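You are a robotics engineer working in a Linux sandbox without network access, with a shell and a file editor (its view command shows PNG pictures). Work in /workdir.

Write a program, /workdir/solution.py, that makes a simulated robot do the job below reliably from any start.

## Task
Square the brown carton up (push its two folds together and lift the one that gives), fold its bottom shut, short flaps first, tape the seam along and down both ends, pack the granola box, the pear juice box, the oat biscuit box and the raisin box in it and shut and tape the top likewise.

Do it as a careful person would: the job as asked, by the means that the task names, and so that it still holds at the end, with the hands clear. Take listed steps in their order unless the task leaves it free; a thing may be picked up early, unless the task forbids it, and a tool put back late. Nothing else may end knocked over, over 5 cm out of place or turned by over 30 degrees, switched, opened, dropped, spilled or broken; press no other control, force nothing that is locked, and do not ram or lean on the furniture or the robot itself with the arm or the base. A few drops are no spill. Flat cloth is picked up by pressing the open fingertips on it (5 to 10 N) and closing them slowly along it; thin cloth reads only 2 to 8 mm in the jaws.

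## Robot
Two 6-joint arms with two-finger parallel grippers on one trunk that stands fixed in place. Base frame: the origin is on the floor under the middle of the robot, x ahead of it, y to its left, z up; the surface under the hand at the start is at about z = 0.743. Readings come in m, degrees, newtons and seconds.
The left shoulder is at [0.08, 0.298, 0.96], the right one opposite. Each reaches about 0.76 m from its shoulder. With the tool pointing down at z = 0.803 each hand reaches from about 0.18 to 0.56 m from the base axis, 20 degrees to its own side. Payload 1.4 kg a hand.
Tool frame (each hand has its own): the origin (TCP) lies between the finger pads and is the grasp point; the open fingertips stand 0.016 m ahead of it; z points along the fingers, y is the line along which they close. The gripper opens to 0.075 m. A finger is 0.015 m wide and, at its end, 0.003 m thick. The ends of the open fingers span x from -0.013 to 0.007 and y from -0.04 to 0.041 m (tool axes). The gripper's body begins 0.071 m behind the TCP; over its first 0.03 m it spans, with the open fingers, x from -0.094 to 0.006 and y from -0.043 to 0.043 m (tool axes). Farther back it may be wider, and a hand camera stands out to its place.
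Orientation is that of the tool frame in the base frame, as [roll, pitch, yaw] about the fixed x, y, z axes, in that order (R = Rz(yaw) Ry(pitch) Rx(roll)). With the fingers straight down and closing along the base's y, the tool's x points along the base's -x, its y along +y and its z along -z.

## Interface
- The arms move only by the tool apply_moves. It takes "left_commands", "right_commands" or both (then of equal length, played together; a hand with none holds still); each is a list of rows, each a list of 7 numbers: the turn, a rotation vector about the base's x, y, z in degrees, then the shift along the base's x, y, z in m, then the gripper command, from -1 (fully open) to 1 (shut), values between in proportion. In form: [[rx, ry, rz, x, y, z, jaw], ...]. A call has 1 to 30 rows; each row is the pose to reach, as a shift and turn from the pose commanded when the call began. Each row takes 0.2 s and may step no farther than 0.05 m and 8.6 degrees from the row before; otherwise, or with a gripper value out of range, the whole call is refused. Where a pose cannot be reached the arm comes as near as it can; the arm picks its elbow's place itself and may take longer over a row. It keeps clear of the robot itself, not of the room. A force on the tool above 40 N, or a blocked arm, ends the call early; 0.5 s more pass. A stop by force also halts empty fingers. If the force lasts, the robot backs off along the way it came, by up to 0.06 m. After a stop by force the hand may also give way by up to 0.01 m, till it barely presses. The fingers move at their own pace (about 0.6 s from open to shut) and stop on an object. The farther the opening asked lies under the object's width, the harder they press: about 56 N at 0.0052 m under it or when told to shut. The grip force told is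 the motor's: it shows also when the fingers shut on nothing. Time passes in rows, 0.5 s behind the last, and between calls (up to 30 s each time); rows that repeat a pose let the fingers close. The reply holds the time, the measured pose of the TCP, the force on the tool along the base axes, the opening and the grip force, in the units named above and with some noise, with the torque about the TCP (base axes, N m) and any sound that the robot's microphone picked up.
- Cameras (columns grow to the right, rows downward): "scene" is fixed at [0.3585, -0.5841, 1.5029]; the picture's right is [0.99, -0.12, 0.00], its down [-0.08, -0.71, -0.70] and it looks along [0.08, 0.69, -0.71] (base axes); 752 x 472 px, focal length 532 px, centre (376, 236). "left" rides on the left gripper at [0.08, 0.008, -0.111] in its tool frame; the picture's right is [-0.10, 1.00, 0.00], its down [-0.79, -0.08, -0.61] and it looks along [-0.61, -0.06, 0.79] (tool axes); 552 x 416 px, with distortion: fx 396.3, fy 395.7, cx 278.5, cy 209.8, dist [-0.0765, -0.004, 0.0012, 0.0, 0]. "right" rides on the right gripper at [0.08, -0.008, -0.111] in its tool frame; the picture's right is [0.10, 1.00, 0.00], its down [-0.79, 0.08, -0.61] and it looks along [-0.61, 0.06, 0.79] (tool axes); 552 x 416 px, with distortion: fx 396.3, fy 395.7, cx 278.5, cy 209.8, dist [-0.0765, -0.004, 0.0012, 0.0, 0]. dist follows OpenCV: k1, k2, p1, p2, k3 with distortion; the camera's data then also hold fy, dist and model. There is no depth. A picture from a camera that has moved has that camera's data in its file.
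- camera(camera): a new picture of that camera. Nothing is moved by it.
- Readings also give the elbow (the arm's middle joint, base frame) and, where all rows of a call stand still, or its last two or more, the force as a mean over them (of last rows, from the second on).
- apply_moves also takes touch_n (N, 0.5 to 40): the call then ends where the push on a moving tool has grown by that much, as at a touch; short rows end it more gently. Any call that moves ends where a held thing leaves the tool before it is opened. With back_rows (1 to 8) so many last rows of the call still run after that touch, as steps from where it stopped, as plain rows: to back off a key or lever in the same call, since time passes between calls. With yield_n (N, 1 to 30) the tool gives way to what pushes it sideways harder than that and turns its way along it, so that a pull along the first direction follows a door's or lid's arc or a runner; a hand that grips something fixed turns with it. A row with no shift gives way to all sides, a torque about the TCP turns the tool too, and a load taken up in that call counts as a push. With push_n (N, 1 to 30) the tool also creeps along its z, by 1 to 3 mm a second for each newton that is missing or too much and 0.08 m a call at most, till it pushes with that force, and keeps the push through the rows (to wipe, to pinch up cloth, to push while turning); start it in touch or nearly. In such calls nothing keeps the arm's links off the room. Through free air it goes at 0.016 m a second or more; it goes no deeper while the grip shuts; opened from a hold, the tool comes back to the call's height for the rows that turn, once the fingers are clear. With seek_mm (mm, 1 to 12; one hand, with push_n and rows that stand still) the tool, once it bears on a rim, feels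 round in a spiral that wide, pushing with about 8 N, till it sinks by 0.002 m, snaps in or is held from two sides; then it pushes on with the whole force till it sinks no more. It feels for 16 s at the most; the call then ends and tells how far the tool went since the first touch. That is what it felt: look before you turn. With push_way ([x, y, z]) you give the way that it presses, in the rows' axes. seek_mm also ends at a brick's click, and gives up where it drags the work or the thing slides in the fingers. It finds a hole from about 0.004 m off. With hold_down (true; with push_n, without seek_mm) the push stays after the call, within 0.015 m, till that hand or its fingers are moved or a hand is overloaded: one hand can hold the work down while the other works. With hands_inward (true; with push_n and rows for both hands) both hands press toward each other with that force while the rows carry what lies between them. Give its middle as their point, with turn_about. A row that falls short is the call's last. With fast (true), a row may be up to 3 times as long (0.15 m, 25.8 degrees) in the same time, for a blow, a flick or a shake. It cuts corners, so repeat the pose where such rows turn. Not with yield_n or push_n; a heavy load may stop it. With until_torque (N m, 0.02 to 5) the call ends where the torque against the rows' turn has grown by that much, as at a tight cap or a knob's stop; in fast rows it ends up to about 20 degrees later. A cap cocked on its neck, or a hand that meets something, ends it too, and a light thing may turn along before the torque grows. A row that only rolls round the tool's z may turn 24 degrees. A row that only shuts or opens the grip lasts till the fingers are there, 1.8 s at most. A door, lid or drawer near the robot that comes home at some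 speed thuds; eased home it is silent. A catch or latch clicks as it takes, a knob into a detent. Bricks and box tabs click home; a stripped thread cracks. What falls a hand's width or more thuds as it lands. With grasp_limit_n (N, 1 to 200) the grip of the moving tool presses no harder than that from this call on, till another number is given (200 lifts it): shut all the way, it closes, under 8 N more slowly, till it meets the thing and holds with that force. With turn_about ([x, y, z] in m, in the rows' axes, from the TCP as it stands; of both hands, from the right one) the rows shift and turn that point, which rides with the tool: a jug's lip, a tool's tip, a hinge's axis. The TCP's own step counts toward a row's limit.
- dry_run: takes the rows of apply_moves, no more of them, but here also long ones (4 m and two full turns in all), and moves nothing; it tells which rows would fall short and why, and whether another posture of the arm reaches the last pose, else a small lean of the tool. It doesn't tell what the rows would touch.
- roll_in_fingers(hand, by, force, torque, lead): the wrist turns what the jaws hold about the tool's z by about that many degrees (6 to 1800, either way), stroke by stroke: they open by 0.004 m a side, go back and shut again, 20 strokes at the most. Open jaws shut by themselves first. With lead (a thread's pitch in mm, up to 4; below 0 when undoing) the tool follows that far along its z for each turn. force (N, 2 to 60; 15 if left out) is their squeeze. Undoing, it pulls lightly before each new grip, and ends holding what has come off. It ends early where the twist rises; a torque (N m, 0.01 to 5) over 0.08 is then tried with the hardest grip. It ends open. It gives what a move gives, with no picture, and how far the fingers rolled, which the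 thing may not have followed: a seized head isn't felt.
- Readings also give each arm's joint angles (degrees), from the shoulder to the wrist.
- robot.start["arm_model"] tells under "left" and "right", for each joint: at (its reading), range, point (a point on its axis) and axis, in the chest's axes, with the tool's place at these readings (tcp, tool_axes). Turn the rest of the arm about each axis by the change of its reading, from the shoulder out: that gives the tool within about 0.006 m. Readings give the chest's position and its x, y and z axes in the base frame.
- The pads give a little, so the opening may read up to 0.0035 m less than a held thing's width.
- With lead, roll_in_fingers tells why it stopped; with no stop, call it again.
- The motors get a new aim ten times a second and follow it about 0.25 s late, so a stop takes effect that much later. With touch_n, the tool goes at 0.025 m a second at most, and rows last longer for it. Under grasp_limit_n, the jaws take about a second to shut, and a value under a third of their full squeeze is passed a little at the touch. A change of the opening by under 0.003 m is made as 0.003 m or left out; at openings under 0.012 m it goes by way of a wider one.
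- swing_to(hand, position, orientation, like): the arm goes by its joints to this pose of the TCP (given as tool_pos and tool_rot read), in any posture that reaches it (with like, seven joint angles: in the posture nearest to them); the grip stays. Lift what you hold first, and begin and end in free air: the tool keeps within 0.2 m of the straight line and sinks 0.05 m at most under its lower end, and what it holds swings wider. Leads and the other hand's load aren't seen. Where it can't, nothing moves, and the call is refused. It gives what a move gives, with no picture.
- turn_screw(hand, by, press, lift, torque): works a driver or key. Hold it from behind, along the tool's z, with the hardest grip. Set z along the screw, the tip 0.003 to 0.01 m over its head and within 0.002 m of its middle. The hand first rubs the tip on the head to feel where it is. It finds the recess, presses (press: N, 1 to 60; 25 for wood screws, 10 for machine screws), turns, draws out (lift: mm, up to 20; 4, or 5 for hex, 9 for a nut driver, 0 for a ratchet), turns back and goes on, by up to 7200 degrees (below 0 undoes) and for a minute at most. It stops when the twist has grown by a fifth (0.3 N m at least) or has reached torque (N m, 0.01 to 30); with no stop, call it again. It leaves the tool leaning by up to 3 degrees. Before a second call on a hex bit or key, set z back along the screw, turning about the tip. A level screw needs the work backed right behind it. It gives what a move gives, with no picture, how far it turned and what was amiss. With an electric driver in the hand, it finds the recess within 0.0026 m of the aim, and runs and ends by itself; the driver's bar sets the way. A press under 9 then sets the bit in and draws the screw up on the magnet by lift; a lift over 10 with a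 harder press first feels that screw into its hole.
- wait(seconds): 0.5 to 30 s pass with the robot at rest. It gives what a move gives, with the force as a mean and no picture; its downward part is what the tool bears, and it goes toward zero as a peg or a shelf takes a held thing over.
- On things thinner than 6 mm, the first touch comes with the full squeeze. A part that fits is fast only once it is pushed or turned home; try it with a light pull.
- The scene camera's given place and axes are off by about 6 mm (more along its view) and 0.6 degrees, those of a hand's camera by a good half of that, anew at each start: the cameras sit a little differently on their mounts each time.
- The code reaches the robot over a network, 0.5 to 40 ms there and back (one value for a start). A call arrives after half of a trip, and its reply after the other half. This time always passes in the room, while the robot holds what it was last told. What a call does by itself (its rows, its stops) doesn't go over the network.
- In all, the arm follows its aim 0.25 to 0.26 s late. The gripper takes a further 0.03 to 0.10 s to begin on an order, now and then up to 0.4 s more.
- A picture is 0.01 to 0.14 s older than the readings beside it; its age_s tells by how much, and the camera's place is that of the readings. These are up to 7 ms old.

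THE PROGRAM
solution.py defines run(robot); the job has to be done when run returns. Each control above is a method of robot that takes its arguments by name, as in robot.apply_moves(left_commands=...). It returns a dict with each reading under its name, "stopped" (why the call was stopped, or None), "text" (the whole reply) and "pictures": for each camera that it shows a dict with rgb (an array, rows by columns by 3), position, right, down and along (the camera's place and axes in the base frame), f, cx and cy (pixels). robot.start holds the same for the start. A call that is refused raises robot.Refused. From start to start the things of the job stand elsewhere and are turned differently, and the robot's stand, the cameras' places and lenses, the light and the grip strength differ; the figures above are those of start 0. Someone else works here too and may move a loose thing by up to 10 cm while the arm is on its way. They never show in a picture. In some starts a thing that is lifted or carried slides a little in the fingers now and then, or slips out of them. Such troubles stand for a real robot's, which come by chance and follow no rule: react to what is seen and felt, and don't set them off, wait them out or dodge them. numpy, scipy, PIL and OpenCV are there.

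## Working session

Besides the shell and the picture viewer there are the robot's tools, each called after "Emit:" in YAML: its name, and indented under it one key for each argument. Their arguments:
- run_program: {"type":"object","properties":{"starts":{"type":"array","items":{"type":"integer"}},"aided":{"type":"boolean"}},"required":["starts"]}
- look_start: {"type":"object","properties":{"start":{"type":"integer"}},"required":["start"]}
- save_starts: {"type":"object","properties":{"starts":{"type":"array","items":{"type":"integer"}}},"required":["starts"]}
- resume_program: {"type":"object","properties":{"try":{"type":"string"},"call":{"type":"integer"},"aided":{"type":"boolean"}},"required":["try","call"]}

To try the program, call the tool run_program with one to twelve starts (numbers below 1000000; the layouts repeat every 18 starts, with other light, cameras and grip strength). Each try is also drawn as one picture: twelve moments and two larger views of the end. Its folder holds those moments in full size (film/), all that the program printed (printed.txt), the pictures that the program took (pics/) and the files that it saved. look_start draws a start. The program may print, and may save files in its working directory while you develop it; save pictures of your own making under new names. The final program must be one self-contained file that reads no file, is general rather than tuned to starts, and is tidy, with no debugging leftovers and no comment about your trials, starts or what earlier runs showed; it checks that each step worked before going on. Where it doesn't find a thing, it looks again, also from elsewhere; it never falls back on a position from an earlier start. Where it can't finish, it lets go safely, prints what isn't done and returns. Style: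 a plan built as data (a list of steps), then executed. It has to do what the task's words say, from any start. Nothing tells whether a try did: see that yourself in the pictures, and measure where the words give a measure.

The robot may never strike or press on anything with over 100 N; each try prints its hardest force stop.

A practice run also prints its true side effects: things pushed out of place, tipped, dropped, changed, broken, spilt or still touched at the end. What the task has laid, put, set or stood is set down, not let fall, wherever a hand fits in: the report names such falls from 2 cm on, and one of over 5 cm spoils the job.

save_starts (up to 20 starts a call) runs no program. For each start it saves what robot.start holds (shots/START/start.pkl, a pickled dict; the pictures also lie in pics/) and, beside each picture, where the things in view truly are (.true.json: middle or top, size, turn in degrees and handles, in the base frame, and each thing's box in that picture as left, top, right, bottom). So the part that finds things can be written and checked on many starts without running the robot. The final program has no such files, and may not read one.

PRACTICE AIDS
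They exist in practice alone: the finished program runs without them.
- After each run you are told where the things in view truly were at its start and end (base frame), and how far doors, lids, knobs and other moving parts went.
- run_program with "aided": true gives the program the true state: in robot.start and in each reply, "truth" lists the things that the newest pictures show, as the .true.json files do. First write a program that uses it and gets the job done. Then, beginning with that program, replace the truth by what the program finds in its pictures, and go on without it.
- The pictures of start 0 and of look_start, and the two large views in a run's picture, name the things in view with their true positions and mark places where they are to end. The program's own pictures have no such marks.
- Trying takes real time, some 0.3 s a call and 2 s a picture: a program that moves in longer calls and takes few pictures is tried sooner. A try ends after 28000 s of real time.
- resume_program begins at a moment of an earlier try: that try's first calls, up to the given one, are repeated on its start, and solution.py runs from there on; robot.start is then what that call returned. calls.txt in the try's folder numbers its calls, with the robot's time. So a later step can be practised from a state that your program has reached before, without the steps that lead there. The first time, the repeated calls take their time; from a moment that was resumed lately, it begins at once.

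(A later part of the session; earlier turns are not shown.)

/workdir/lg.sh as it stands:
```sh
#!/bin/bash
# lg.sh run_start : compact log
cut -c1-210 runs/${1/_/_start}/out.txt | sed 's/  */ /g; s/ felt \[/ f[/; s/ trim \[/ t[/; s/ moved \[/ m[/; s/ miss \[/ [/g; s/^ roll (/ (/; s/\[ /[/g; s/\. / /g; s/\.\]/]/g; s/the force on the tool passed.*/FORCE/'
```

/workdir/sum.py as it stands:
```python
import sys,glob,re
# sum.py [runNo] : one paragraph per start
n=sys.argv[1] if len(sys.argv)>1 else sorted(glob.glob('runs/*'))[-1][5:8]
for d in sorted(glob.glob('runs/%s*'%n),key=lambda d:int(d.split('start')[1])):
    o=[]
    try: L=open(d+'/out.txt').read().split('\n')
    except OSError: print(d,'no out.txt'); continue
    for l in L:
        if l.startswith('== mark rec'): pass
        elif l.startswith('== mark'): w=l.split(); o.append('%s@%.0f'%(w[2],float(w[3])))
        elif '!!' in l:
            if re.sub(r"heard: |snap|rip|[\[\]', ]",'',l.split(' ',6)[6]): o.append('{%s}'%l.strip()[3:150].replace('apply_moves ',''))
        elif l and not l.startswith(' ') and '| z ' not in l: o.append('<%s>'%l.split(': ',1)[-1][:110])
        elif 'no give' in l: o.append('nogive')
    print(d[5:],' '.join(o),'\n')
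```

Emit:
run_program:
  starts: [7,11,89,209,212,213,214,215,216,217]
  aided: true

```text
start 7: the program ran to its end; ended at 1478 s after 773 calls; force stops 0; side effects: none; picture: runs/119_start7/film.png
truly, at the start (base frame, m): brown carton middle [0.422, 0.107, 0.733], turned -27.0 degrees; granola box middle [0.271, 0.372, 0.749], turned -155.0 degrees; brown carton inside top [0.402, 0.067, 0.82], turned -27.0 degrees; pear juice box middle [0.173, 0.437, 0.749], turned 97.0 degrees; oat biscuit box middle [0.397, 0.466, 0.746], turned 75.0 degrees; raisin box middle [0.477, 0.576, 0.743], turned -147.0 degrees; brown carton left bottom flap middle [0.35, 0.043, 0.74], turned to 0.0 degrees (shut 90.0, open 0.0); brown carton front bottom flap middle [0.38, 0.023, 0.733], turned to 0.0 degrees (shut 90.0, open 0.0); brown carton left wall middle [0.391, 0.123, 0.74], turned to 2.0 degrees (shut 90.0, open 0.0); brown carton left top flap middle [0.431, 0.203, 0.74], turned to 0.0 degrees (shut 90.0, open 0.0); brown carton front top flap middle [0.464, 0.191, 0.733], turned to 0.0 degrees (shut 90.0, open 0.0); brown carton back bottom flap middle [0.532, -0.053, 0.743], turned to 0.0 degrees (shut 90.0, open 0.0); brown carton back wall middle [0.574, 0.031, 0.743], turned to 178.0 degrees (shut 90.0, open 0.0); brown carton back top flap middle [0.616, 0.115, 0.743], turned to 0.0 degrees (shut 90.0, open 0.0)
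truly, at the end (base frame, m): brown carton middle [0.446, 0.113, 0.783], turned -24.0 degrees
truly, parts that move: brown carton left bottom flap turns from 90 (shut) to 0 (open) degrees: 0 at the start, -0.1 to 107.3 on the way, 89.7 at the end; brown carton front bottom flap turns from 90 (shut) to 0 (open) degrees: 0 at the start, -0.1 to 90.3 on the way, 90 at the end; brown carton left wall turns from 90 (shut) to 0 (open) degrees: 2 at the start, 2 to 135 on the way, 89.3 at the end; brown carton left top flap turns from 90 (shut) to 0 (open) degrees: 0 at the start, -0.1 to 106.4 on the way, 89.9 at the end; brown carton front top flap turns from 90 (shut) to 0 (open) degrees: 0 at the start, -7.1 to 90.3 on the way, 89.8 at the end; brown carton back bottom flap turns from 90 (shut) to 0 (open) degrees: 0 at the start, -9.4 to 90.3 on the way, 90 at the end; brown carton back wall turns from 90 (shut) to 0 (open) degrees: 178 at the start, 45 to 178 on the way, 90.7 at the end; brown carton back top flap turns from 90 (shut) to 0 (open) degrees: 0 at the start, -0.6 to 90.3 on the way, 90.2 at the end

start 11: the program ran to its end; ended at 540 s after 274 calls; force stops 0; side effects: none; picture: runs/119_start11/film.png
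truly, at the start (base frame, m): brown carton middle [0.353, -0.126, 0.75], turned -149.0 degrees; granola box middle [0.69, 0.018, 0.767], turned 14.0 degrees; brown carton inside top [0.33, -0.088, 0.837], turned -149.0 degrees; pear juice box middle [0.363, 0.12, 0.767], turned -122.0 degrees; oat biscuit box middle [0.633, -0.071, 0.764], turned -38.0 degrees; raisin box middle [0.49, 0.172, 0.761], turned -73.0 degrees; brown carton left wall middle [0.383, -0.108, 0.757], turned to 2.0 degrees (shut 90.0, open 0.0); brown carton front bottom flap middle [0.304, -0.046, 0.75], turned to 0.0 degrees (shut 90.0, open 0.0); brown carton left bottom flap middle [0.336, -0.031, 0.757], turned to 0.0 degrees (shut 90.0, open 0.0); brown carton back wall middle [0.208, -0.215, 0.76], turned to 178.0 degrees (shut 90.0, open 0.0); brown carton front top flap middle [0.402, -0.206, 0.75], turned to 0.0 degrees (shut 90.0, open 0.0); brown carton left top flap middle [0.43, -0.185, 0.757], turned to 0.0 degrees (shut 90.0, open 0.0); brown carton back bottom flap middle [0.159, -0.135, 0.76], turned to 0.0 degrees (shut 90.0, open 0.0); brown carton back top flap middle [0.257, -0.295, 0.76], turned to 0.0 degrees (shut 90.0, open 0.0); leaflet middle [0.538, -0.353, 0.881], turned -135.0 degrees
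truly, at the end (base frame, m): brown carton middle [0.329, -0.089, 0.75], turned -97.0 degrees; granola box middle [0.666, 0.115, 0.767], turned 12.0 degrees; pear juice box middle [0.595, 0.191, 0.767], turned -161.0 degrees; oat biscuit box middle [0.548, 0.289, 0.764], turned -1.0 degrees; raisin box middle [0.7, 0.231, 0.761], turned -35.0 degrees; brown carton back bottom flap middle [0.237, -0.069, 0.924], turned to 0.0 degrees (shut 90.0, open 0.0); brown carton back wall middle [0.33, -0.081, 0.924], turned to 87.4 degrees (shut 90.0, open 0.0); brown carton right bottom flap middle [0.225, -0.195, 0.837], turned to -0.0 degrees (shut 90.0, open 0.0); brown carton left bottom flap middle [0.256, 0.047, 0.837], turned to 0.1 degrees (shut 90.0, open 0.0); brown carton back top flap middle [0.423, -0.093, 0.924], turned to 0.4 degrees (shut 90.0, open 0.0); brown carton right wall middle [0.314, -0.206, 0.837], turned to 92.6 degrees (shut 90.0, open 0.0); brown carton left wall middle [0.345, 0.036, 0.837], turned to 92.6 degrees (shut 90.0, open 0.0); brown carton right top flap middle [0.404, -0.217, 0.837], turned to -0.1 degrees (shut 90.0, open 0.0); brown carton front bottom flap middle [0.236, -0.077, 0.75], turned to 0.0 degrees (shut 90.0, open 0.0); brown carton left top flap middle [0.434, 0.024, 0.837], turned to 1.0 degrees (shut 90.0, open 0.0); brown carton front top flap middle [0.422, -0.101, 0.751], turned to 0.1 degrees (shut 90.0, open 0.0)
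truly, parts that move: brown carton left wall turns from 90 (shut) to 0 (open) degrees: 2 at the start, 2 to 135 on the way, 92.6 at the end; brown carton front bottom flap turns from 90 (shut) to 0 (open) degrees: 0 at the start, -0.1 to 0 on the way, 0 at the end; brown carton left bottom flap turns from 90 (shut) to 0 (open) degrees: 0 at the start, 0 to 0.1 on the way, 0.1 at the end; brown carton back wall turns from 90 (shut) to 0 (open) degrees: 178 at the start, 45 to 178 on the way, 87.4 at the end; brown carton front top flap turns from 90 (shut) to 0 (open) degrees: 0 at the start, 0 to 0.1 on the way, 0.1 at the end; brown carton left top flap turns from 90 (shut) to 0 (open) degrees: 0 at the start, 0 to 1.1 on the way, 1 at the end; brown carton back bottom flap turns from 90 (shut) to 0 (open) degrees: 0 at the start, 0 to 0 on the way, 0 at the end; brown carton back top flap turns from 90 (shut) to 0 (open) degrees: 0 at the start, 0 to 0.4 on the way, 0.4 at the end

start 89: the program ran to its end; ended at 1304 s after 670 calls; force stops 0; side effects: none; picture: runs/119_start89/film.png
truly, at the start (base frame, m): brown carton middle [0.381, -0.224, 0.747], turned -114.0 degrees; granola box middle [0.347, 0.036, 0.763], turned -151.0 degrees; brown carton inside top [0.34, -0.206, 0.834], turned -114.0 degrees; pear juice box middle [0.59, 0.128, 0.763], turned 142.0 degrees; oat biscuit box middle [0.556, -0.1, 0.76], turned -27.0 degrees; raisin box middle [0.64, -0.013, 0.757], turned -157.0 degrees; brown carton left wall middle [0.395, -0.192, 0.754], turned to 2.0 degrees (shut 90.0, open 0.0); brown carton left bottom flap middle [0.313, -0.155, 0.754], turned to 0.0 degrees (shut 90.0, open 0.0); brown carton front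 bottom flap middle [0.295, -0.186, 0.747], turned to 0.0 degrees (shut 90.0, open 0.0); brown carton left top flap middle [0.477, -0.228, 0.754], turned to 0.0 degrees (shut 90.0, open 0.0); brown carton front top flap middle [0.466, -0.262, 0.747], turned to 0.0 degrees (shut 90.0, open 0.0); brown carton back wall middle [0.312, -0.379, 0.757], turned to 178.0 degrees (shut 90.0, open 0.0); brown carton back bottom flap middle [0.226, -0.341, 0.757], turned to 0.0 degrees (shut 90.0, open 0.0); brown carton back top flap middle [0.398, -0.417, 0.757], turned to 0.0 degrees (shut 90.0, open 0.0); leaflet middle [0.605, -0.444, 0.878], turned -128.0 degrees
truly, at the end (base frame, m): brown carton middle [0.46, -0.046, 0.798], turned -45.0 degrees; red tape gun middle [0.114, -0.579, 0.774], turned -60.0 degrees; brown carton back wall middle [0.338, -0.168, 0.798], turned to 90.1 degrees (shut 90.0, open 0.0); brown carton back top flap middle [0.368, -0.138, 0.848], turned to 90.2 degrees (shut 90.0, open 0.0)
truly, parts that move: brown carton left wall turns from 90 (shut) to 0 (open) degrees: 2 at the start, 2 to 135 on the way, 89.9 at the end; brown carton left bottom flap turns from 90 (shut) to 0 (open) degrees: 0 at the start, -0.4 to 107.4 on the way, 89.7 at the end; brown carton front bottom flap turns from 90 (shut) to 0 (open) degrees: 0 at the start, -1.7 to 90.3 on the way, 90 at the end; brown carton left top flap turns from 90 (shut) to 0 (open) degrees: 0 at the start, -3.1 to 106.9 on the way, 89.9 at the end; brown carton front top flap turns from 90 (shut) to 0 (open) degrees: 0 at the start, -6.5 to 90.3 on the way, 90.2 at the end; brown carton back wall turns from 90 (shut) to 0 (open) degrees: 178 at the start, 45 to 178 on the way, 90.1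 at the end; brown carton back bottom flap turns from 90 (shut) to 0 (open) degrees: 0 at the start, -9.1 to 90.3 on the way, 90 at the end; brown carton back top flap turns from 90 (shut) to 0 (open) degrees: 0 at the start, 0 to 90.3 on the way, 90.2 at the end

start 209: the program ran to its end; ended at 2735 s after 1353 calls; force stops 2, the hardest at 40 N; side effects: none; picture: runs/119_start209/film.png
truly, at the start (base frame, m): brown carton middle [0.353, -0.126, 0.751], turned -149.0 degrees; granola box middle [0.69, 0.018, 0.767], turned 14.0 degrees; brown carton inside top [0.33, -0.088, 0.838], turned -149.0 degrees; pear juice box middle [0.363, 0.12, 0.767], turned -122.0 degrees; oat biscuit box middle [0.633, -0.071, 0.764], turned -38.0 degrees; raisin box middle [0.49, 0.172, 0.761], turned -73.0 degrees; brown carton left wall middle [0.383, -0.108, 0.758], turned to 2.0 degrees (shut 90.0, open 0.0); brown carton back wall middle [0.208, -0.215, 0.761], turned to 178.0 degrees (shut 90.0, open 0.0); brown carton front top flap middle [0.402, -0.206, 0.751], turned to 0.0 degrees (shut 90.0, open 0.0); brown carton front bottom flap middle [0.304, -0.046, 0.751], turned to 0.0 degrees (shut 90.0, open 0.0); brown carton left top flap middle [0.43, -0.185, 0.758], turned to 0.0 degrees (shut 90.0, open 0.0); brown carton left bottom flap middle [0.336, -0.031, 0.758], turned to 0.0 degrees (shut 90.0, open 0.0); brown carton back top flap middle [0.257, -0.295, 0.761], turned to 0.0 degrees (shut 90.0, open 0.0); brown carton back bottom flap middle [0.159, -0.135, 0.761], turned to 0.0 degrees (shut 90.0, open 0.0); leaflet middle [0.538, -0.353, 0.882], turned -135.0 degrees
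truly, at the end (base frame, m): brown carton middle [0.452, 0.09, 0.802], turned -30.0 degrees; red tape gun middle [0.184, -0.563, 0.778], turned -10.0 degrees; leaflet middle [0.543, -0.359, 0.882], turned -137.0 degrees
truly, parts that move: brown carton left wall turns from 90 (shut) to 0 (open) degrees: 2 at the start, 2 to 135 on the way, 89.5 at the end; brown carton back wall turns from 90 (shut) to 0 (open) degrees: 178 at the start, 45 to 178 on the way, 90.5 at the end; brown carton front top flap turns from 90 (shut) to 0 (open) degrees: 0 at the start, -7.2 to 90.3 on the way, 90.1 at the end; brown carton front bottom flap turns from 90 (shut) to 0 (open) degrees: 0 at the start, -3.3 to 90.3 on the way, 90 at the end; brown carton left top flap turns from 90 (shut) to 0 (open) degrees: 0 at the start, 0 to 106.6 on the way, 89.9 at the end; brown carton left bottom flap turns from 90 (shut) to 0 (open) degrees: 0 at the start, -0.7 to 106.9 on the way, 89.7 at the end; brown carton back top flap turns from 90 (shut) to 0 (open) degrees: 0 at the start, -1.7 to 90.3 on the way, 90.2 at the end; brown carton back bottom flap turns from 90 (shut) to 0 (open) degrees: 0 at the start, -8 to 90.3 on the way, 90 at the end

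start 212: the program ran to its end; ended at 1160 s after 631 calls; force stops 0; side effects: bp biscuits was dropped, not set down; oat biscuit box was let fall 16 cm into its place; picture: runs/119_start212/film.png
truly, at the start (base frame, m): brown carton middle [0.406, -0.132, 0.743], turned -104.0 degrees; granola box middle [0.365, 0.134, 0.76], turned 25.0 degrees; brown carton inside top [0.362, -0.121, 0.83], turned -104.0 degrees; pear juice box middle [0.308, 0.313, 0.76], turned 147.0 degrees; oat biscuit box middle [0.606, 0.206, 0.757], turned 83.0 degrees; raisin box middle [0.521, 0.278, 0.754], turned 93.0 degrees; brown carton left bottom flap middle [0.327, -0.076, 0.75], turned to 0.0 degrees (shut 90.0, open 0.0); brown carton front bottom flap middle [0.315, -0.109, 0.743], turned to 0.0 degrees (shut 90.0, open 0.0); brown carton left wall middle [0.414, -0.098, 0.75], turned to 2.0 degrees (shut 90.0, open 0.0); brown carton left top flap middle [0.502, -0.121, 0.75], turned to 0.0 degrees (shut 90.0, open 0.0); brown carton back bottom flap middle [0.272, -0.274, 0.753], turned to 0.0 degrees (shut 90.0, open 0.0); brown carton front top flap middle [0.497, -0.156, 0.743], turned to 0.0 degrees (shut 90.0, open 0.0); brown carton back wall middle [0.363, -0.297, 0.753], turned to 178.0 degrees (shut 90.0, open 0.0); brown carton right bottom flap middle [0.267, -0.309, 0.746], turned to -0.0 degrees (shut 90.0, open 0.0); brown carton right wall middle [0.355, -0.331, 0.746], turned to 2.0 degrees (shut 90.0, open 0.0); brown carton back top flap middle [0.454, -0.32, 0.753], turned to 0.0 degrees (shut 90.0, open 0.0)
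truly, at the end (base frame, m): brown carton middle [0.493, -0.09, 0.794], turned -45.0 degrees; oat biscuit box middle [0.626, 0.101, 0.768], turned 0.0 degrees; brown carton back wall middle [0.371, -0.213, 0.794], turned to 90.2 degrees (shut 90.0, open 0.0); brown carton back top flap middle [0.401, -0.182, 0.844], turned to 90.2 degrees (shut 90.0, open 0.0)
truly, parts that move: brown carton left bottom flap turns from 90 (shut) to 0 (open) degrees: 0 at the start, -0.8 to 105.9 on the way, 89.7 at the end; brown carton front bottom flap turns from 90 (shut) to 0 (open) degrees: 0 at the start, 0 to 90.3 on the way, 90 at the end; brown carton left wall turns from 90 (shut) to 0 (open) degrees: 2 at the start, 2 to 135 on the way, 89.8 at the end; brown carton left top flap turns from 90 (shut) to 0 (open) degrees: 0 at the start, 0 to 106.1 on the way, 90 at the end; brown carton back bottom flap turns from 90 (shut) to 0 (open) degrees: 0 at the start, -8.5 to 90.3 on the way, 90.1 at the end; brown carton front top flap turns from 90 (shut) to 0 (open) degrees: 0 at the start, -7.1 to 90.3 on the way, 90.2 at the end; brown carton back wall turns from 90 (shut) to 0 (open) degrees: 178 at the start, 45 to 178 on the way, 90.2 at the end; brown carton right bottom flap turns from 90 (shut) to 0 (open) degrees: -0 at the start, -0 to 105.9 on the way, 89.7 at the end

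start 213: the program ran to its end; ended at 1320 s after 714 calls; force stops 0; side effects: none; picture: runs/119_start213/film.png
truly, at the start (base frame, m): brown carton middle [0.414, -0.29, 0.745], turned -107.0 degrees; granola box middle [0.372, 0.104, 0.761], turned -128.0 degrees; brown carton inside top [0.372, -0.277, 0.831], turned -107.0 degrees; pear juice box middle [0.508, 0.049, 0.761], turned -3.0 degrees; oat biscuit box middle [0.449, -0.043, 0.758], turned 84.0 degrees; raisin box middle [0.619, 0.014, 0.755], turned -147.0 degrees; brown carton left bottom flap middle [0.339, -0.23, 0.751], turned to 0.0 degrees (shut 90.0, open 0.0); brown carton front bottom flap middle [0.325, -0.262, 0.745], turned to 0.0 degrees (shut 90.0, open 0.0); brown carton left wall middle [0.425, -0.257, 0.751], turned to 2.0 degrees (shut 90.0, open 0.0); brown carton back bottom flap middle [0.274, -0.425, 0.754], turned to 0.0 degrees (shut 90.0, open 0.0); brown carton back wall middle [0.364, -0.452, 0.754], turned to 178.0 degrees (shut 90.0, open 0.0); brown carton left top flap middle [0.511, -0.283, 0.751], turned to 0.0 degrees (shut 90.0, open 0.0); brown carton front top flap middle [0.504, -0.318, 0.745], turned to 0.0 degrees (shut 90.0, open 0.0); brown carton back top flap middle [0.454, -0.48, 0.754], turned to 0.0 degrees (shut 90.0, open 0.0)
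truly, at the end (base frame, m): brown carton middle [0.497, -0.092, 0.795], turned -50.0 degrees; red tape gun middle [0.328, -0.676, 0.772], turned -4.0 degrees; brown carton back wall middle [0.364, -0.205, 0.795], turned to 90.1 degrees (shut 90.0, open 0.0); brown carton back top flap middle [0.397, -0.177, 0.846], turned to 90.2 degrees (shut 90.0, open 0.0)
truly, parts that move: brown carton left bottom flap turns from 90 (shut) to 0 (open) degrees: 0 at the start, -1.1 to 109.5 on the way, 89.7 at the end; brown carton front bottom flap turns from 90 (shut) to 0 (open) degrees: 0 at the start, -2 to 90.3 on the way, 90 at the end; brown carton left wall turns from 90 (shut) to 0 (open) degrees: 2 at the start, 2 to 135 on the way, 89.9 at the end; brown carton back bottom flap turns from 90 (shut) to 0 (open) degrees: 0 at the start, -8.8 to 90.3 on the way, 90 at the end; brown carton back wall turns from 90 (shut) to 0 (open) degrees: 178 at the start, 45 to 178 on the way, 90.1 at the end; brown carton left top flap turns from 90 (shut) to 0 (open) degrees: 0 at the start, -2.2 to 106.1 on the way, 90 at the end; brown carton front top flap turns from 90 (shut) to 0 (open) degrees: 0 at the start, -9.4 to 90.3 on the way, 90.3 at the end; brown carton back top flap turns from 90 (shut) to 0 (open) degrees: 0 at the start, 0 to 90.3 on the way, 90.2 at the end

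start 214: the program ran to its end; ended at 1178 s after 604 calls; force stops 0; side effects: none; picture: runs/119_start214/film.png
truly, at the start (base frame, m): brown carton middle [0.357, -0.147, 0.748], turned -106.0 degrees; granola box middle [0.4, 0.081, 0.764], turned -29.0 degrees; brown carton inside top [0.314, -0.135, 0.835], turned -106.0 degrees; pear juice box middle [0.451, 0.242, 0.764], turned 18.0 degrees; oat biscuit box middle [0.621, 0.16, 0.761], turned -11.0 degrees; raisin box middle [0.551, -0.007, 0.758], turned 112.0 degrees; brown carton left bottom flap middle [0.28, -0.089, 0.755], turned to 0.0 degrees (shut 90.0, open 0.0); brown carton left wall middle [0.367, -0.114, 0.755], turned to 2.0 degrees (shut 90.0, open 0.0); brown carton front bottom flap middle [0.267, -0.122, 0.748], turned to 0.0 degrees (shut 90.0, open 0.0); brown carton left top flap middle [0.453, -0.138, 0.755], turned to 0.0 degrees (shut 90.0, open 0.0); brown carton front top flap middle [0.447, -0.173, 0.748], turned to 0.0 degrees (shut 90.0, open 0.0); brown carton back bottom flap middle [0.221, -0.286, 0.758], turned to 0.0 degrees (shut 90.0, open 0.0); brown carton back wall middle [0.311, -0.311, 0.758], turned to 178.0 degrees (shut 90.0, open 0.0); brown carton right wall middle [0.302, -0.345, 0.751], turned to 2.0 degrees (shut 90.0, open 0.0); brown carton back top flap middle [0.402, -0.336, 0.758], turned to 0.0 degrees (shut 90.0, open 0.0); brown carton right top flap middle [0.388, -0.369, 0.751], turned to -0.0 degrees (shut 90.0, open 0.0)
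truly, at the end (base frame, m): brown carton middle [0.476, -0.097, 0.799], turned -43.0 degrees; brown carton back wall middle [0.359, -0.225, 0.799], turned to 90.1 degrees (shut 90.0, open 0.0); brown carton back top flap middle [0.388, -0.193, 0.849], turned to 90.2 degrees (shut 90.0, open 0.0); red tape gun middle [0.414, -0.659, 0.775], turned 20.0 degrees; brown carton left top flap middle [0.36, -0.108, 0.846], turned to 90.0 degrees (shut 90.0, open 0.0)
truly, parts that move: brown carton left bottom flap turns from 90 (shut) to 0 (open) degrees: 0 at the start, 0 to 106.7 on the way, 89.7 at the end; brown carton left wall turns from 90 (shut) to 0 (open) degrees: 2 at the start, 2 to 135 on the way, 89.9 at the end; brown carton front bottom flap turns from 90 (shut) to 0 (open) degrees: 0 at the start, 0 to 90.3 on the way, 90 at the end; brown carton left top flap turns from 90 (shut) to 0 (open) degrees: 0 at the start, -1.7 to 106.6 on the way, 90 at the end; brown carton front top flap turns from 90 (shut) to 0 (open) degrees: 0 at the start, -9.5 to 90.3 on the way, 90.2 at the end; brown carton back bottom flap turns from 90 (shut) to 0 (open) degrees: 0 at the start, -8.2 to 90.3 on the way, 90 at the end; brown carton back wall turns from 90 (shut) to 0 (open) degrees: 178 at the start, 45 to 178 on the way, 90.1 at the end; brown carton right wall turns from 90 (shut) to 0 (open) degrees: 2 at the start, 2 to 135 on the way, 89.9 at the end

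start 215: the program ran to its end; ended at 1300 s after 674 calls; force stops 0; side effects: none; picture: runs/119_start215/film.png
truly, at the start (base frame, m): brown carton middle [0.381, -0.224, 0.747], turned -114.0 degrees; granola box middle [0.347, 0.036, 0.764], turned -151.0 degrees; brown carton inside top [0.34, -0.206, 0.834], turned -114.0 degrees; pear juice box middle [0.59, 0.128, 0.764], turned 142.0 degrees; oat biscuit box middle [0.556, -0.1, 0.761], turned -27.0 degrees; raisin box middle [0.64, -0.013, 0.758], turned -157.0 degrees; brown carton front bottom flap middle [0.295, -0.186, 0.747], turned to 0.0 degrees (shut 90.0, open 0.0); brown carton back bottom flap middle [0.226, -0.341, 0.757], turned to 0.0 degrees (shut 90.0, open 0.0); brown carton left bottom flap middle [0.313, -0.155, 0.754], turned to 0.0 degrees (shut 90.0, open 0.0); brown carton back wall middle [0.312, -0.379, 0.757], turned to 178.0 degrees (shut 90.0, open 0.0); brown carton left wall middle [0.395, -0.192, 0.754], turned to 2.0 degrees (shut 90.0, open 0.0); brown carton front top flap middle [0.466, -0.262, 0.747], turned to 0.0 degrees (shut 90.0, open 0.0); brown carton left top flap middle [0.477, -0.228, 0.754], turned to 0.0 degrees (shut 90.0, open 0.0); brown carton back top flap middle [0.398, -0.417, 0.757], turned to 0.0 degrees (shut 90.0, open 0.0); leaflet middle [0.605, -0.444, 0.878], turned -128.0 degrees; red tape gun middle [0.108, -0.58, 0.775], turned -55.0 degrees
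truly, at the end (base frame, m): brown carton middle [0.493, -0.086, 0.798], turned -44.0 degrees; red tape gun middle [0.114, -0.574, 0.775], turned -59.0 degrees; brown carton back wall middle [0.372, -0.211, 0.798], turned to 90.1 degrees (shut 90.0, open 0.0); brown carton back top flap middle [0.402, -0.18, 0.848], turned to 90.2 degrees (shut 90.0, open 0.0)
truly, parts that move: brown carton front bottom flap turns from 90 (shut) to 0 (open) degrees: 0 at the start, -1.6 to 90.3 on the way, 90 at the end; brown carton back bottom flap turns from 90 (shut) to 0 (open) degrees: 0 at the start, -8.8 to 90.3 on the way, 90 at the end; brown carton left bottom flap turns from 90 (shut) to 0 (open) degrees: 0 at the start, 0 to 106.5 on the way, 89.7 at the end; brown carton back wall turns from 90 (shut) to 0 (open) degrees: 178 at the start, 45 to 178 on the way, 90.1 at the end; brown carton left wall turns from 90 (shut) to 0 (open) degrees: 2 at the start, 2 to 135 on the way, 89.9 at the end; brown carton front top flap turns from 90 (shut) to 0 (open) degrees: 0 at the start, -7.9 to 90.3 on the way, 90.3 at the end; brown carton left top flap turns from 90 (shut) to 0 (open) degrees: 0 at the start, -1.7 to 106.1 on the way, 90 at the end; brown carton back top flap turns from 90 (shut) to 0 (open) degrees: 0 at the start, -0.8 to 90.3 on the way, 90.2 at the end

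start 216: the program ran to its end; ended at 1123 s after 583 calls; force stops 0; side effects: none; picture: runs/119_start216/film.png
truly, at the start (base frame, m): brown carton middle [0.381, 0.049, 0.747], turned -70.0 degrees; granola box middle [0.296, 0.315, 0.763], turned -62.0 degrees; brown carton inside top [0.339, 0.034, 0.833], turned -70.0 degrees; pear juice box middle [0.433, 0.293, 0.763], turned -133.0 degrees; oat biscuit box middle [0.577, 0.228, 0.76], turned -107.0 degrees; raisin box middle [0.52, 0.382, 0.757], turned -83.0 degrees; brown carton front bottom flap middle [0.293, 0.017, 0.747], turned to 0.0 degrees (shut 90.0, open 0.0); brown carton left bottom flap middle [0.284, 0.051, 0.753], turned to 0.0 degrees (shut 90.0, open 0.0); brown carton back bottom flap middle [0.351, -0.143, 0.756], turned to 0.0 degrees (shut 90.0, open 0.0); brown carton left wall middle [0.369, 0.082, 0.753], turned to 2.0 degrees (shut 90.0, open 0.0); brown carton back wall middle [0.439, -0.11, 0.756], turned to 178.0 degrees (shut 90.0, open 0.0); brown carton left top flap middle [0.453, 0.113, 0.753], turned to 0.0 degrees (shut 90.0, open 0.0); brown carton front top flap middle [0.469, 0.081, 0.747], turned to 0.0 degrees (shut 90.0, open 0.0); brown carton back top flap middle [0.527, -0.078, 0.756], turned to 0.0 degrees (shut 90.0, open 0.0)
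truly, at the end (base frame, m): brown carton middle [0.488, -0.094, 0.797], turned -45.0 degrees; brown carton back wall middle [0.365, -0.217, 0.797], turned to 90.4 degrees (shut 90.0, open 0.0); brown carton back top flap middle [0.396, -0.187, 0.848], turned to 90.2 degrees (shut 90.0, open 0.0)
truly, parts that move: brown carton front bottom flap turns from 90 (shut) to 0 (open) degrees: 0 at the start, -0.7 to 90.3 on the way, 90 at the end; brown carton left bottom flap turns from 90 (shut) to 0 (open) degrees: 0 at the start, -0.3 to 106.5 on the way, 89.7 at the end; brown carton back bottom flap turns from 90 (shut) to 0 (open) degrees: 0 at the start, -8.5 to 90.3 on the way, 90 at the end; brown carton left wall turns from 90 (shut) to 0 (open) degrees: 2 at the start, 2 to 135 on the way, 89.6 at the end; brown carton back wall turns from 90 (shut) to 0 (open) degrees: 178 at the start, 45 to 178 on the way, 90.4 at the end; brown carton left top flap turns from 90 (shut) to 0 (open) degrees: 0 at the start, 0 to 106 on the way, 90 at the end; brown carton front top flap turns from 90 (shut) to 0 (open) degrees: 0 at the start, -9.3 to 90.3 on the way, 90.3 at the end; brown carton back top flap turns from 90 (shut) to 0 (open) degrees: 0 at the start, -0.1 to 90.3 on the way, 90.2 at the end

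start 217: the program ran to its end; ended at 1208 s after 644 calls; force stops 0; side effects: none; picture: runs/119_start217/film.png
truly, at the start (base frame, m): brown carton middle [0.386, -0.292, 0.736], turned -124.0 degrees; granola box middle [0.249, -0.107, 0.753], turned 20.0 degrees; brown carton inside top [0.349, -0.268, 0.823], turned -124.0 degrees; pear juice box middle [0.316, 0.097, 0.753], turned 77.0 degrees; oat biscuit box middle [0.469, -0.095, 0.75], turned 1.0 degrees; raisin box middle [0.493, 0.137, 0.747], turned 176.0 degrees; brown carton left bottom flap middle [0.331, -0.213, 0.743], turned to 0.0 degrees (shut 90.0, open 0.0); brown carton front bottom flap middle [0.308, -0.24, 0.736], turned to 0.0 degrees (shut 90.0, open 0.0); brown carton left wall middle [0.405, -0.263, 0.743], turned to 2.0 degrees (shut 90.0, open 0.0); brown carton back bottom flap middle [0.213, -0.381, 0.746], turned to 0.0 degrees (shut 90.0, open 0.0); brown carton back wall middle [0.291, -0.434, 0.746], turned to 178.0 degrees (shut 90.0, open 0.0); brown carton right bottom flap middle [0.197, -0.413, 0.739], turned to -0.0 degrees (shut 90.0, open 0.0); brown carton left top flap middle [0.48, -0.313, 0.743], turned to 0.0 degrees (shut 90.0, open 0.0); brown carton front top flap middle [0.464, -0.345, 0.736], turned to 0.0 degrees (shut 90.0, open 0.0); brown carton right wall middle [0.272, -0.463, 0.739], turned to 2.0 degrees (shut 90.0, open 0.0); brown carton back top flap middle [0.369, -0.486, 0.746], turned to 0.0 degrees (shut 90.0, open 0.0)
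truly, at the end (base frame, m): brown carton middle [0.471, -0.095, 0.787], turned -51.0 degrees; red tape gun middle [0.298, -0.69, 0.764], turned 2.0 degrees; brown carton back wall middle [0.338, -0.206, 0.787], turned to 90.5 degrees (shut 90.0, open 0.0); brown carton back top flap middle [0.371, -0.178, 0.838], turned to 90.2 degrees (shut 90.0, open 0.0); brown carton right top flap middle [0.454, -0.211, 0.834], turned to 89.9 degrees (shut 90.0, open 0.0)
truly, parts that move: brown carton left bottom flap turns from 90 (shut) to 0 (open) degrees: 0 at the start, -0.9 to 107.4 on the way, 89.7 at the end; brown carton front bottom flap turns from 90 (shut) to 0 (open) degrees: 0 at the start, 0 to 90.3 on the way, 90 at the end; brown carton left wall turns from 90 (shut) to 0 (open) degrees: 2 at the start, 2 to 135 on the way, 89.5 at the end; brown carton back bottom flap turns from 90 (shut) to 0 (open) degrees: 0 at the start, -8.9 to 90.3 on the way, 90 at the end; brown carton back wall turns from 90 (shut) to 0 (open) degrees: 178 at the start, 45 to 178 on the way, 90.5 at the end; brown carton right bottom flap turns from 90 (shut) to 0 (open) degrees: -0 at the start, -0 to 108.8 on the way, 89.7 at the end; brown carton left top flap turns from 90 (shut) to 0 (open) degrees: 0 at the start, -1.8 to 107.6 on the way, 89.9 at the end; brown carton front top flap turns from 90 (shut) to 0 (open) degrees: 0 at the start, -7.6 to 90.3 on the way, 90 at the end
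```

```bash
cd /workdir; python3 sum.py 119 | cut -c1-2500; ./lg.sh 119_212 | grep -A32 "mark flip" | cut -c1-220
```

```text
119_start7 <not found: tape gun> fail1@20 survey@59 square@190 gun@260 {281.9 ["left hand out of reach, approached as far as the arm can: row 1 (row 1: the arm can't take that pose from this posture; short b} stand@291 shorts@391 longs@556 tape@700 flip@807 pack1@873 pack2@920 <the oat biscuit box has been moved> fail2@930 pack3@989 {998.2 ["left hand out of reach, approached as far as the arm can: row 12 (row 12: the arm would meet the robot's body; short by 0.005 m} pack4@1072 shorts2@1166 longs2@1304 tape2@1446 home@1473 clear@1478 end@1478 

119_start11 survey@23 <there is no way to slide the carton> fail1@280 <there is no way to slide the carton> fail2@328 <there is no way to slide the carton> fail3@380 <there is no way to slide the carton> fail4@403 {443.3 ["right hand out of reach, approached as far as the arm can: row 11 (row 11: the arm would meet the robot's body; short by 0.004 } {444.8 ["right hand out of reach, approached as far as the arm can: row 1 (row 1: the arm would meet the robot's body; short by 0.005 m } {446.3 ["right hand out of reach, approached as far as the arm can: row 1 (row 1: the arm would meet the robot's body; short by 0.004 m } <the carton does not look as expected> fail5@511 <the carton does not look as expected> fail6@520 <the carton does not look as expected> fail7@530 <the carton does not look as expected> <GAVE UP (Failed) at square> end@540 

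119_start89 survey@20 square@231 gun@231 {249.5 ["right hand out of reach, approached as far as the arm can: row 1 (row 1: the arm can't take that pose from this posture; short } stand@258 shorts@356 longs@458 tape@604 flip@671 pack1@744 pack2@785 pack3@827 <the carton was in the way of a box> fail1@882 <the oat biscuit box has been moved> fail2@902 pack4@957 shorts2@1061 longs2@1164 tape2@1272 home@1302 clear@1304 end@1304 

119_start209 survey@23 {293.1 ["right hand out of reach, approached as far as the arm can: row 16 (row 16: the arm would meet the robot's body; short by 0.009 } {327.0 ["right hand out of reach, approached as far as the arm can: row 12 (row 12: the arm would meet the robot's body; short by 0.01 m} {412.4 ['stopped in row 12 (left hand): the force on the tool passed its limit at 40 N (the readings are from after the stop); the comma} <the arms have stopped: stopped in row 12 (left hand): the force on the tool passed its limit at 40 N (the read> fail1@414 {490.8 ['stopped in row 13 (left hand): the force on the tool passed its limit at 40 N (the readings are from after the stop); the comma} <the arms have stopped: stopped in row 13 (left hand): the force on the tool passed its limit at 40 N (the read> fail2@492 square@553 gun@553 stand@602 shorts@696 longs@804 tape@930 flip@1044 pack1@1110 pack2@1156 pack3@1196 pack4@1265 shorts2@1356 longs2@1507 {1625.5 ["right hand out of reach, approached as far as the arm can: row 12 (row 12: the arm would meet the robot's body; short by 0.004} {1627.0 ["right hand out of reach, approached as far as the arm can: row 1 (row 1: the arm would meet the robot's body; short by 0.025 m} {1628.5 ["right hand out of reach, approached as far as the arm can: row 1 (row 1: the arm would meet the robot's body; short by 0.024 m}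 {1629.9 ["right hand out of reach, approached as far as the arm can: row 1 (row 1: the arm would meet the robot's body; short by 0.029 m} {1631.4 ["right hand out of reach, approached as far as the arm can: row 1 (row 1: the arm would meet the robot's body; short by 0.013 m} {1632.9 ["right hand out of reach, approached as far as the arm can: row 1 (row 1: the arm would meet the robot's body; short by 0.017 m} {1634.4 ["right hand out of reach, approached as far as the arm can: row 1 (row 1: the arm would meet the robot's body; short by 0.021 m} {1635.9 ["right hand out of reach, approached as far as the arm can: row 1 (row 1: the arm would meet the robot's body; short by 0.024 m} {1637.3 ["right hand out of reach, approached as far as the arm can: row 1 (row 1: the arm would meet the robot's body; short by 0.027 m} {1638.8 ["right hand out of reach, approached as far as the arm can: row 1 (row 1: the arm would meet the robot's body; short by 0.018 m} {1640.3 ["right hand out of reach, approached as far as the arm can: row 1 (row 1: the arm would meet the robot's body; short by 0.018 m} {1641.8 ["right hand ou

119_start212 survey@20 square@106 gun@106 {124.3 ["right hand out of reach, approached as far as the arm can: row 1 (row 1: the arm can't take that pose from this posture; short } stand@133 shorts@208 longs@310 tape@454 flip@544 pack1@609 pack2@656 pack3@699 {757.0 ['heard: thud', 'stopped in row 13 (left hand): the held thing left the tool; the commanded pose is now the measured one']} <the arms have stopped: stopped in row 13 (left hand): the held thing left the tool; the commanded pose is now > fail1@758 pack4@795 shorts2@906 longs2@1016 tape2@1129 home@1157 clear@1160 end@1160 

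119_start213 survey@20 square@330 gun@330 stand@355 shorts@454 longs@554 tape@673 flip@740 pack1@816 pack2@859 pack3@901 pack4@977 shorts2@1095 longs2@1199 tape2@1315 home@1315 clear@1320 end@1320 

119_start214 survey@23 square@137 gun@137 stand@164 shorts@262 longs@372 tape@527 flip@639 pack1@707 pack2@749 pack3@791 pack4@832 {927.8 ['stopped in row 2 (left hand): the held thing left the tool; the commanded pose is now the measured one']} {929.9 swing_to ['stopped (left hand): the held thing left the tool; the commanded pose is now the measured one']} shorts2@943 longs2@1053 tape2@1171 home@1171 clear@1178 end@1178 

119_start215 survey@20 square@228 gun@228 stand@254 shorts@347 longs@449 tape@594 flip@664 pack1@731 pack2@774 pack3@815 <the oat biscuit box has been moved> fail1@820 <the carton was in the way of a box> fail2@890 pack4@944 {995.8 ["right hand out of reach, approached as far as the arm can: row 21 (row 21: the arm would meet the robot's body; short by 0.016 } {1028.5 ['stopped in row 2 (left hand): the held thing left the tool; the commanded pose is now the measured one']} {1029.4 swing_to ['stopped (right hand): the held thing left the tool; the commanded pose is now the measured one']} shorts2@1043 longs2@1154 tape2@1268 home@1298 clear@1300 end@1300 

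119_start216 survey@21 square@109 gun@109 stand@134 shorts@231 longs@332 tape@473 flip@564 pack1@635 pack2@677 pack3@722 pack4@764 shorts2@876 longs2@979 tape2@1091 home@1119 clear@1123 end@1123 

119_start217 survey@22 {55.9 ["left hand out of reach, approached as far as the arm can: row 8 (row 8: the arm would meet the robot's body; short by 0.006 m an} {57.7 ["left hand out of reach, approached as far as the arm can: row 1 (row 1: the arm would meet the robot's body; short by 0.011 m an} {59.5 ["left hand out of reach, approached as far as the arm can: row 1 (row 1: the arm would meet the robot's body; short by 0.016 m an} {61.1 ["left hand out of reach, approached as far as the arm can: row 1 (row 1: the arm would meet the robot's body; short by 0.022 m an} {62.8 ["left hand out of reach, approached as far as the arm can: row 1 (row 1: the arm would meet the robot's body; short by 0.027 m an} {64.3 ["left hand out of reach, approached as far as the arm can: row 1 (row 1: the arm would meet the robot's body; short by 0.033 m an} {65.8 ["left hand out of reach, approached as far as the arm can: row 1 (row 1: the arm would meet the robot's body; short by 0.033 m an} {67.5 ["left hand out of reach, approached as far as the arm can: row 1 (row 1: the arm would meet the robot's body; short by 0.033 m an} {68.9 ["left hand out of reach, approached as far as the arm can: row 1 (row 1: the arm would meet the robot's body; short by 0.029 m an} {70.3 ["left hand out of reach, approached as far as the arm can: row 1 (row 1: the arm would meet the robot's body; short by 0.029 m an} {71.8 ["left hand out of reach, approached as far as the arm can: row 1 (row 1: the arm would meet the robot's body; short by 0.029 m an} square@179 gun@179 {197.9 ["right hand out of reach, approached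 as far as the arm can: row 1 (row 1: the arm can't take that pose from this posture; short } stand@206 shorts@299 longs@402 tape@522 flip@646 pack1@719 pack2@767 pack3@808 pack4@879 shorts2@973 longs2@1086 tape2@1203 home@1203 clear@1208 end@1208 

== mark flip 544.5 cpu 37
 > choose_station (0.44 0.00 -0) -> (0.41 -0.03 -40) spare 0.015 
 > plan_shift (0.44 0.00 -0) -> (0.41 -0.03 -40)
 see#79 t=566 [0.409 -0.028] yaw -39 skew 0 n4 f1 l1 r3 sup 0.61/149 | err [2 -0 -2] 0 wall 89.8 bb=90 fb=90 lb=90 rb=90
 > pick_up granola box (0.45 0.37 10) off 0.000 dip 60
 spot True gran 1,-0,0 | z -2
 spot True gran 4,-1,0 | z -2
 see#86 t=609 [0.41 -0.027] yaw -39 skew 1 n4 f1 l1 r2 sup 0.62/152 | err [2 1 -2] 0 wall 89.8 bb=90 fb=90 lb=90
 packed: gran [32 -55 -25] yaw -0 tilt 0 |
== mark pack1 608.7 cpu 40
 > choose_station (0.41 -0.03 -39) -> (0.41 -0.03 -39) spare 0.011 
 > pick_up pear juice box (0.42 0.27 -5) off 0.015 dip 55
 spot True pear -1,1,1 | z -2
 spot True pear 2,1,2 | z -2
 see#93 t=656 [0.408 -0.027] yaw -39 skew 0 n4 f1 l1 r3 sup 0.60/148 | err [2 -0 -2] 0 wall 89.8 bb=90 fb=90 lb=90
 packed: gran [37 -55 -25] yaw -0 tilt 0 | pear [-33 -55 -25] yaw 1 tilt 0 |
== mark pack2 655.6 cpu 42
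 > choose_station (0.41 -0.03 -39) -> (0.41 -0.03 -39) spare 0.011 
 > pick_up raisin box (0.52 0.28 92) off -0.015 dip 80
 spot True rais 2,2,0 | z -9
 spot True rais 2,1,0 | z -9
 see#100 t=699 [0.407 -0.028] yaw -39 skew 0 n4 f0 l2 r4 sup 0.62/158 | err [1 -1 -2] 0 wall 89.8 bb=90 fb=90 lb=90
 packed: gran [38 -54 -25] yaw -0 tilt 0 | rais [33 47 -31] yaw -1 tilt 0 |
== mark pack3 698.9 cpu 44
 > choose_station (0.41 -0.03 -39) -> (0.41 -0.03 -39) spare 0.012 
 > drag oat biscuit box (0.61 0.21 82) -> (0.55 0.31 82) left z [0.49 -0.08 -0.87] nx -0.00
 spot True oat 3,0,0 | z -9
 spot True oat 0,-0,0 | z -9
 spot True oat 0,0,0 | z -9
 spot True oat 1,-1,1 | z -9
 spot True oat 1,2,1 | z -9
 spot True oat 2,-0,0 | z -9
 > pick_up oat biscuit box (0.55 0.30 83) off 0.015 dip 55
```

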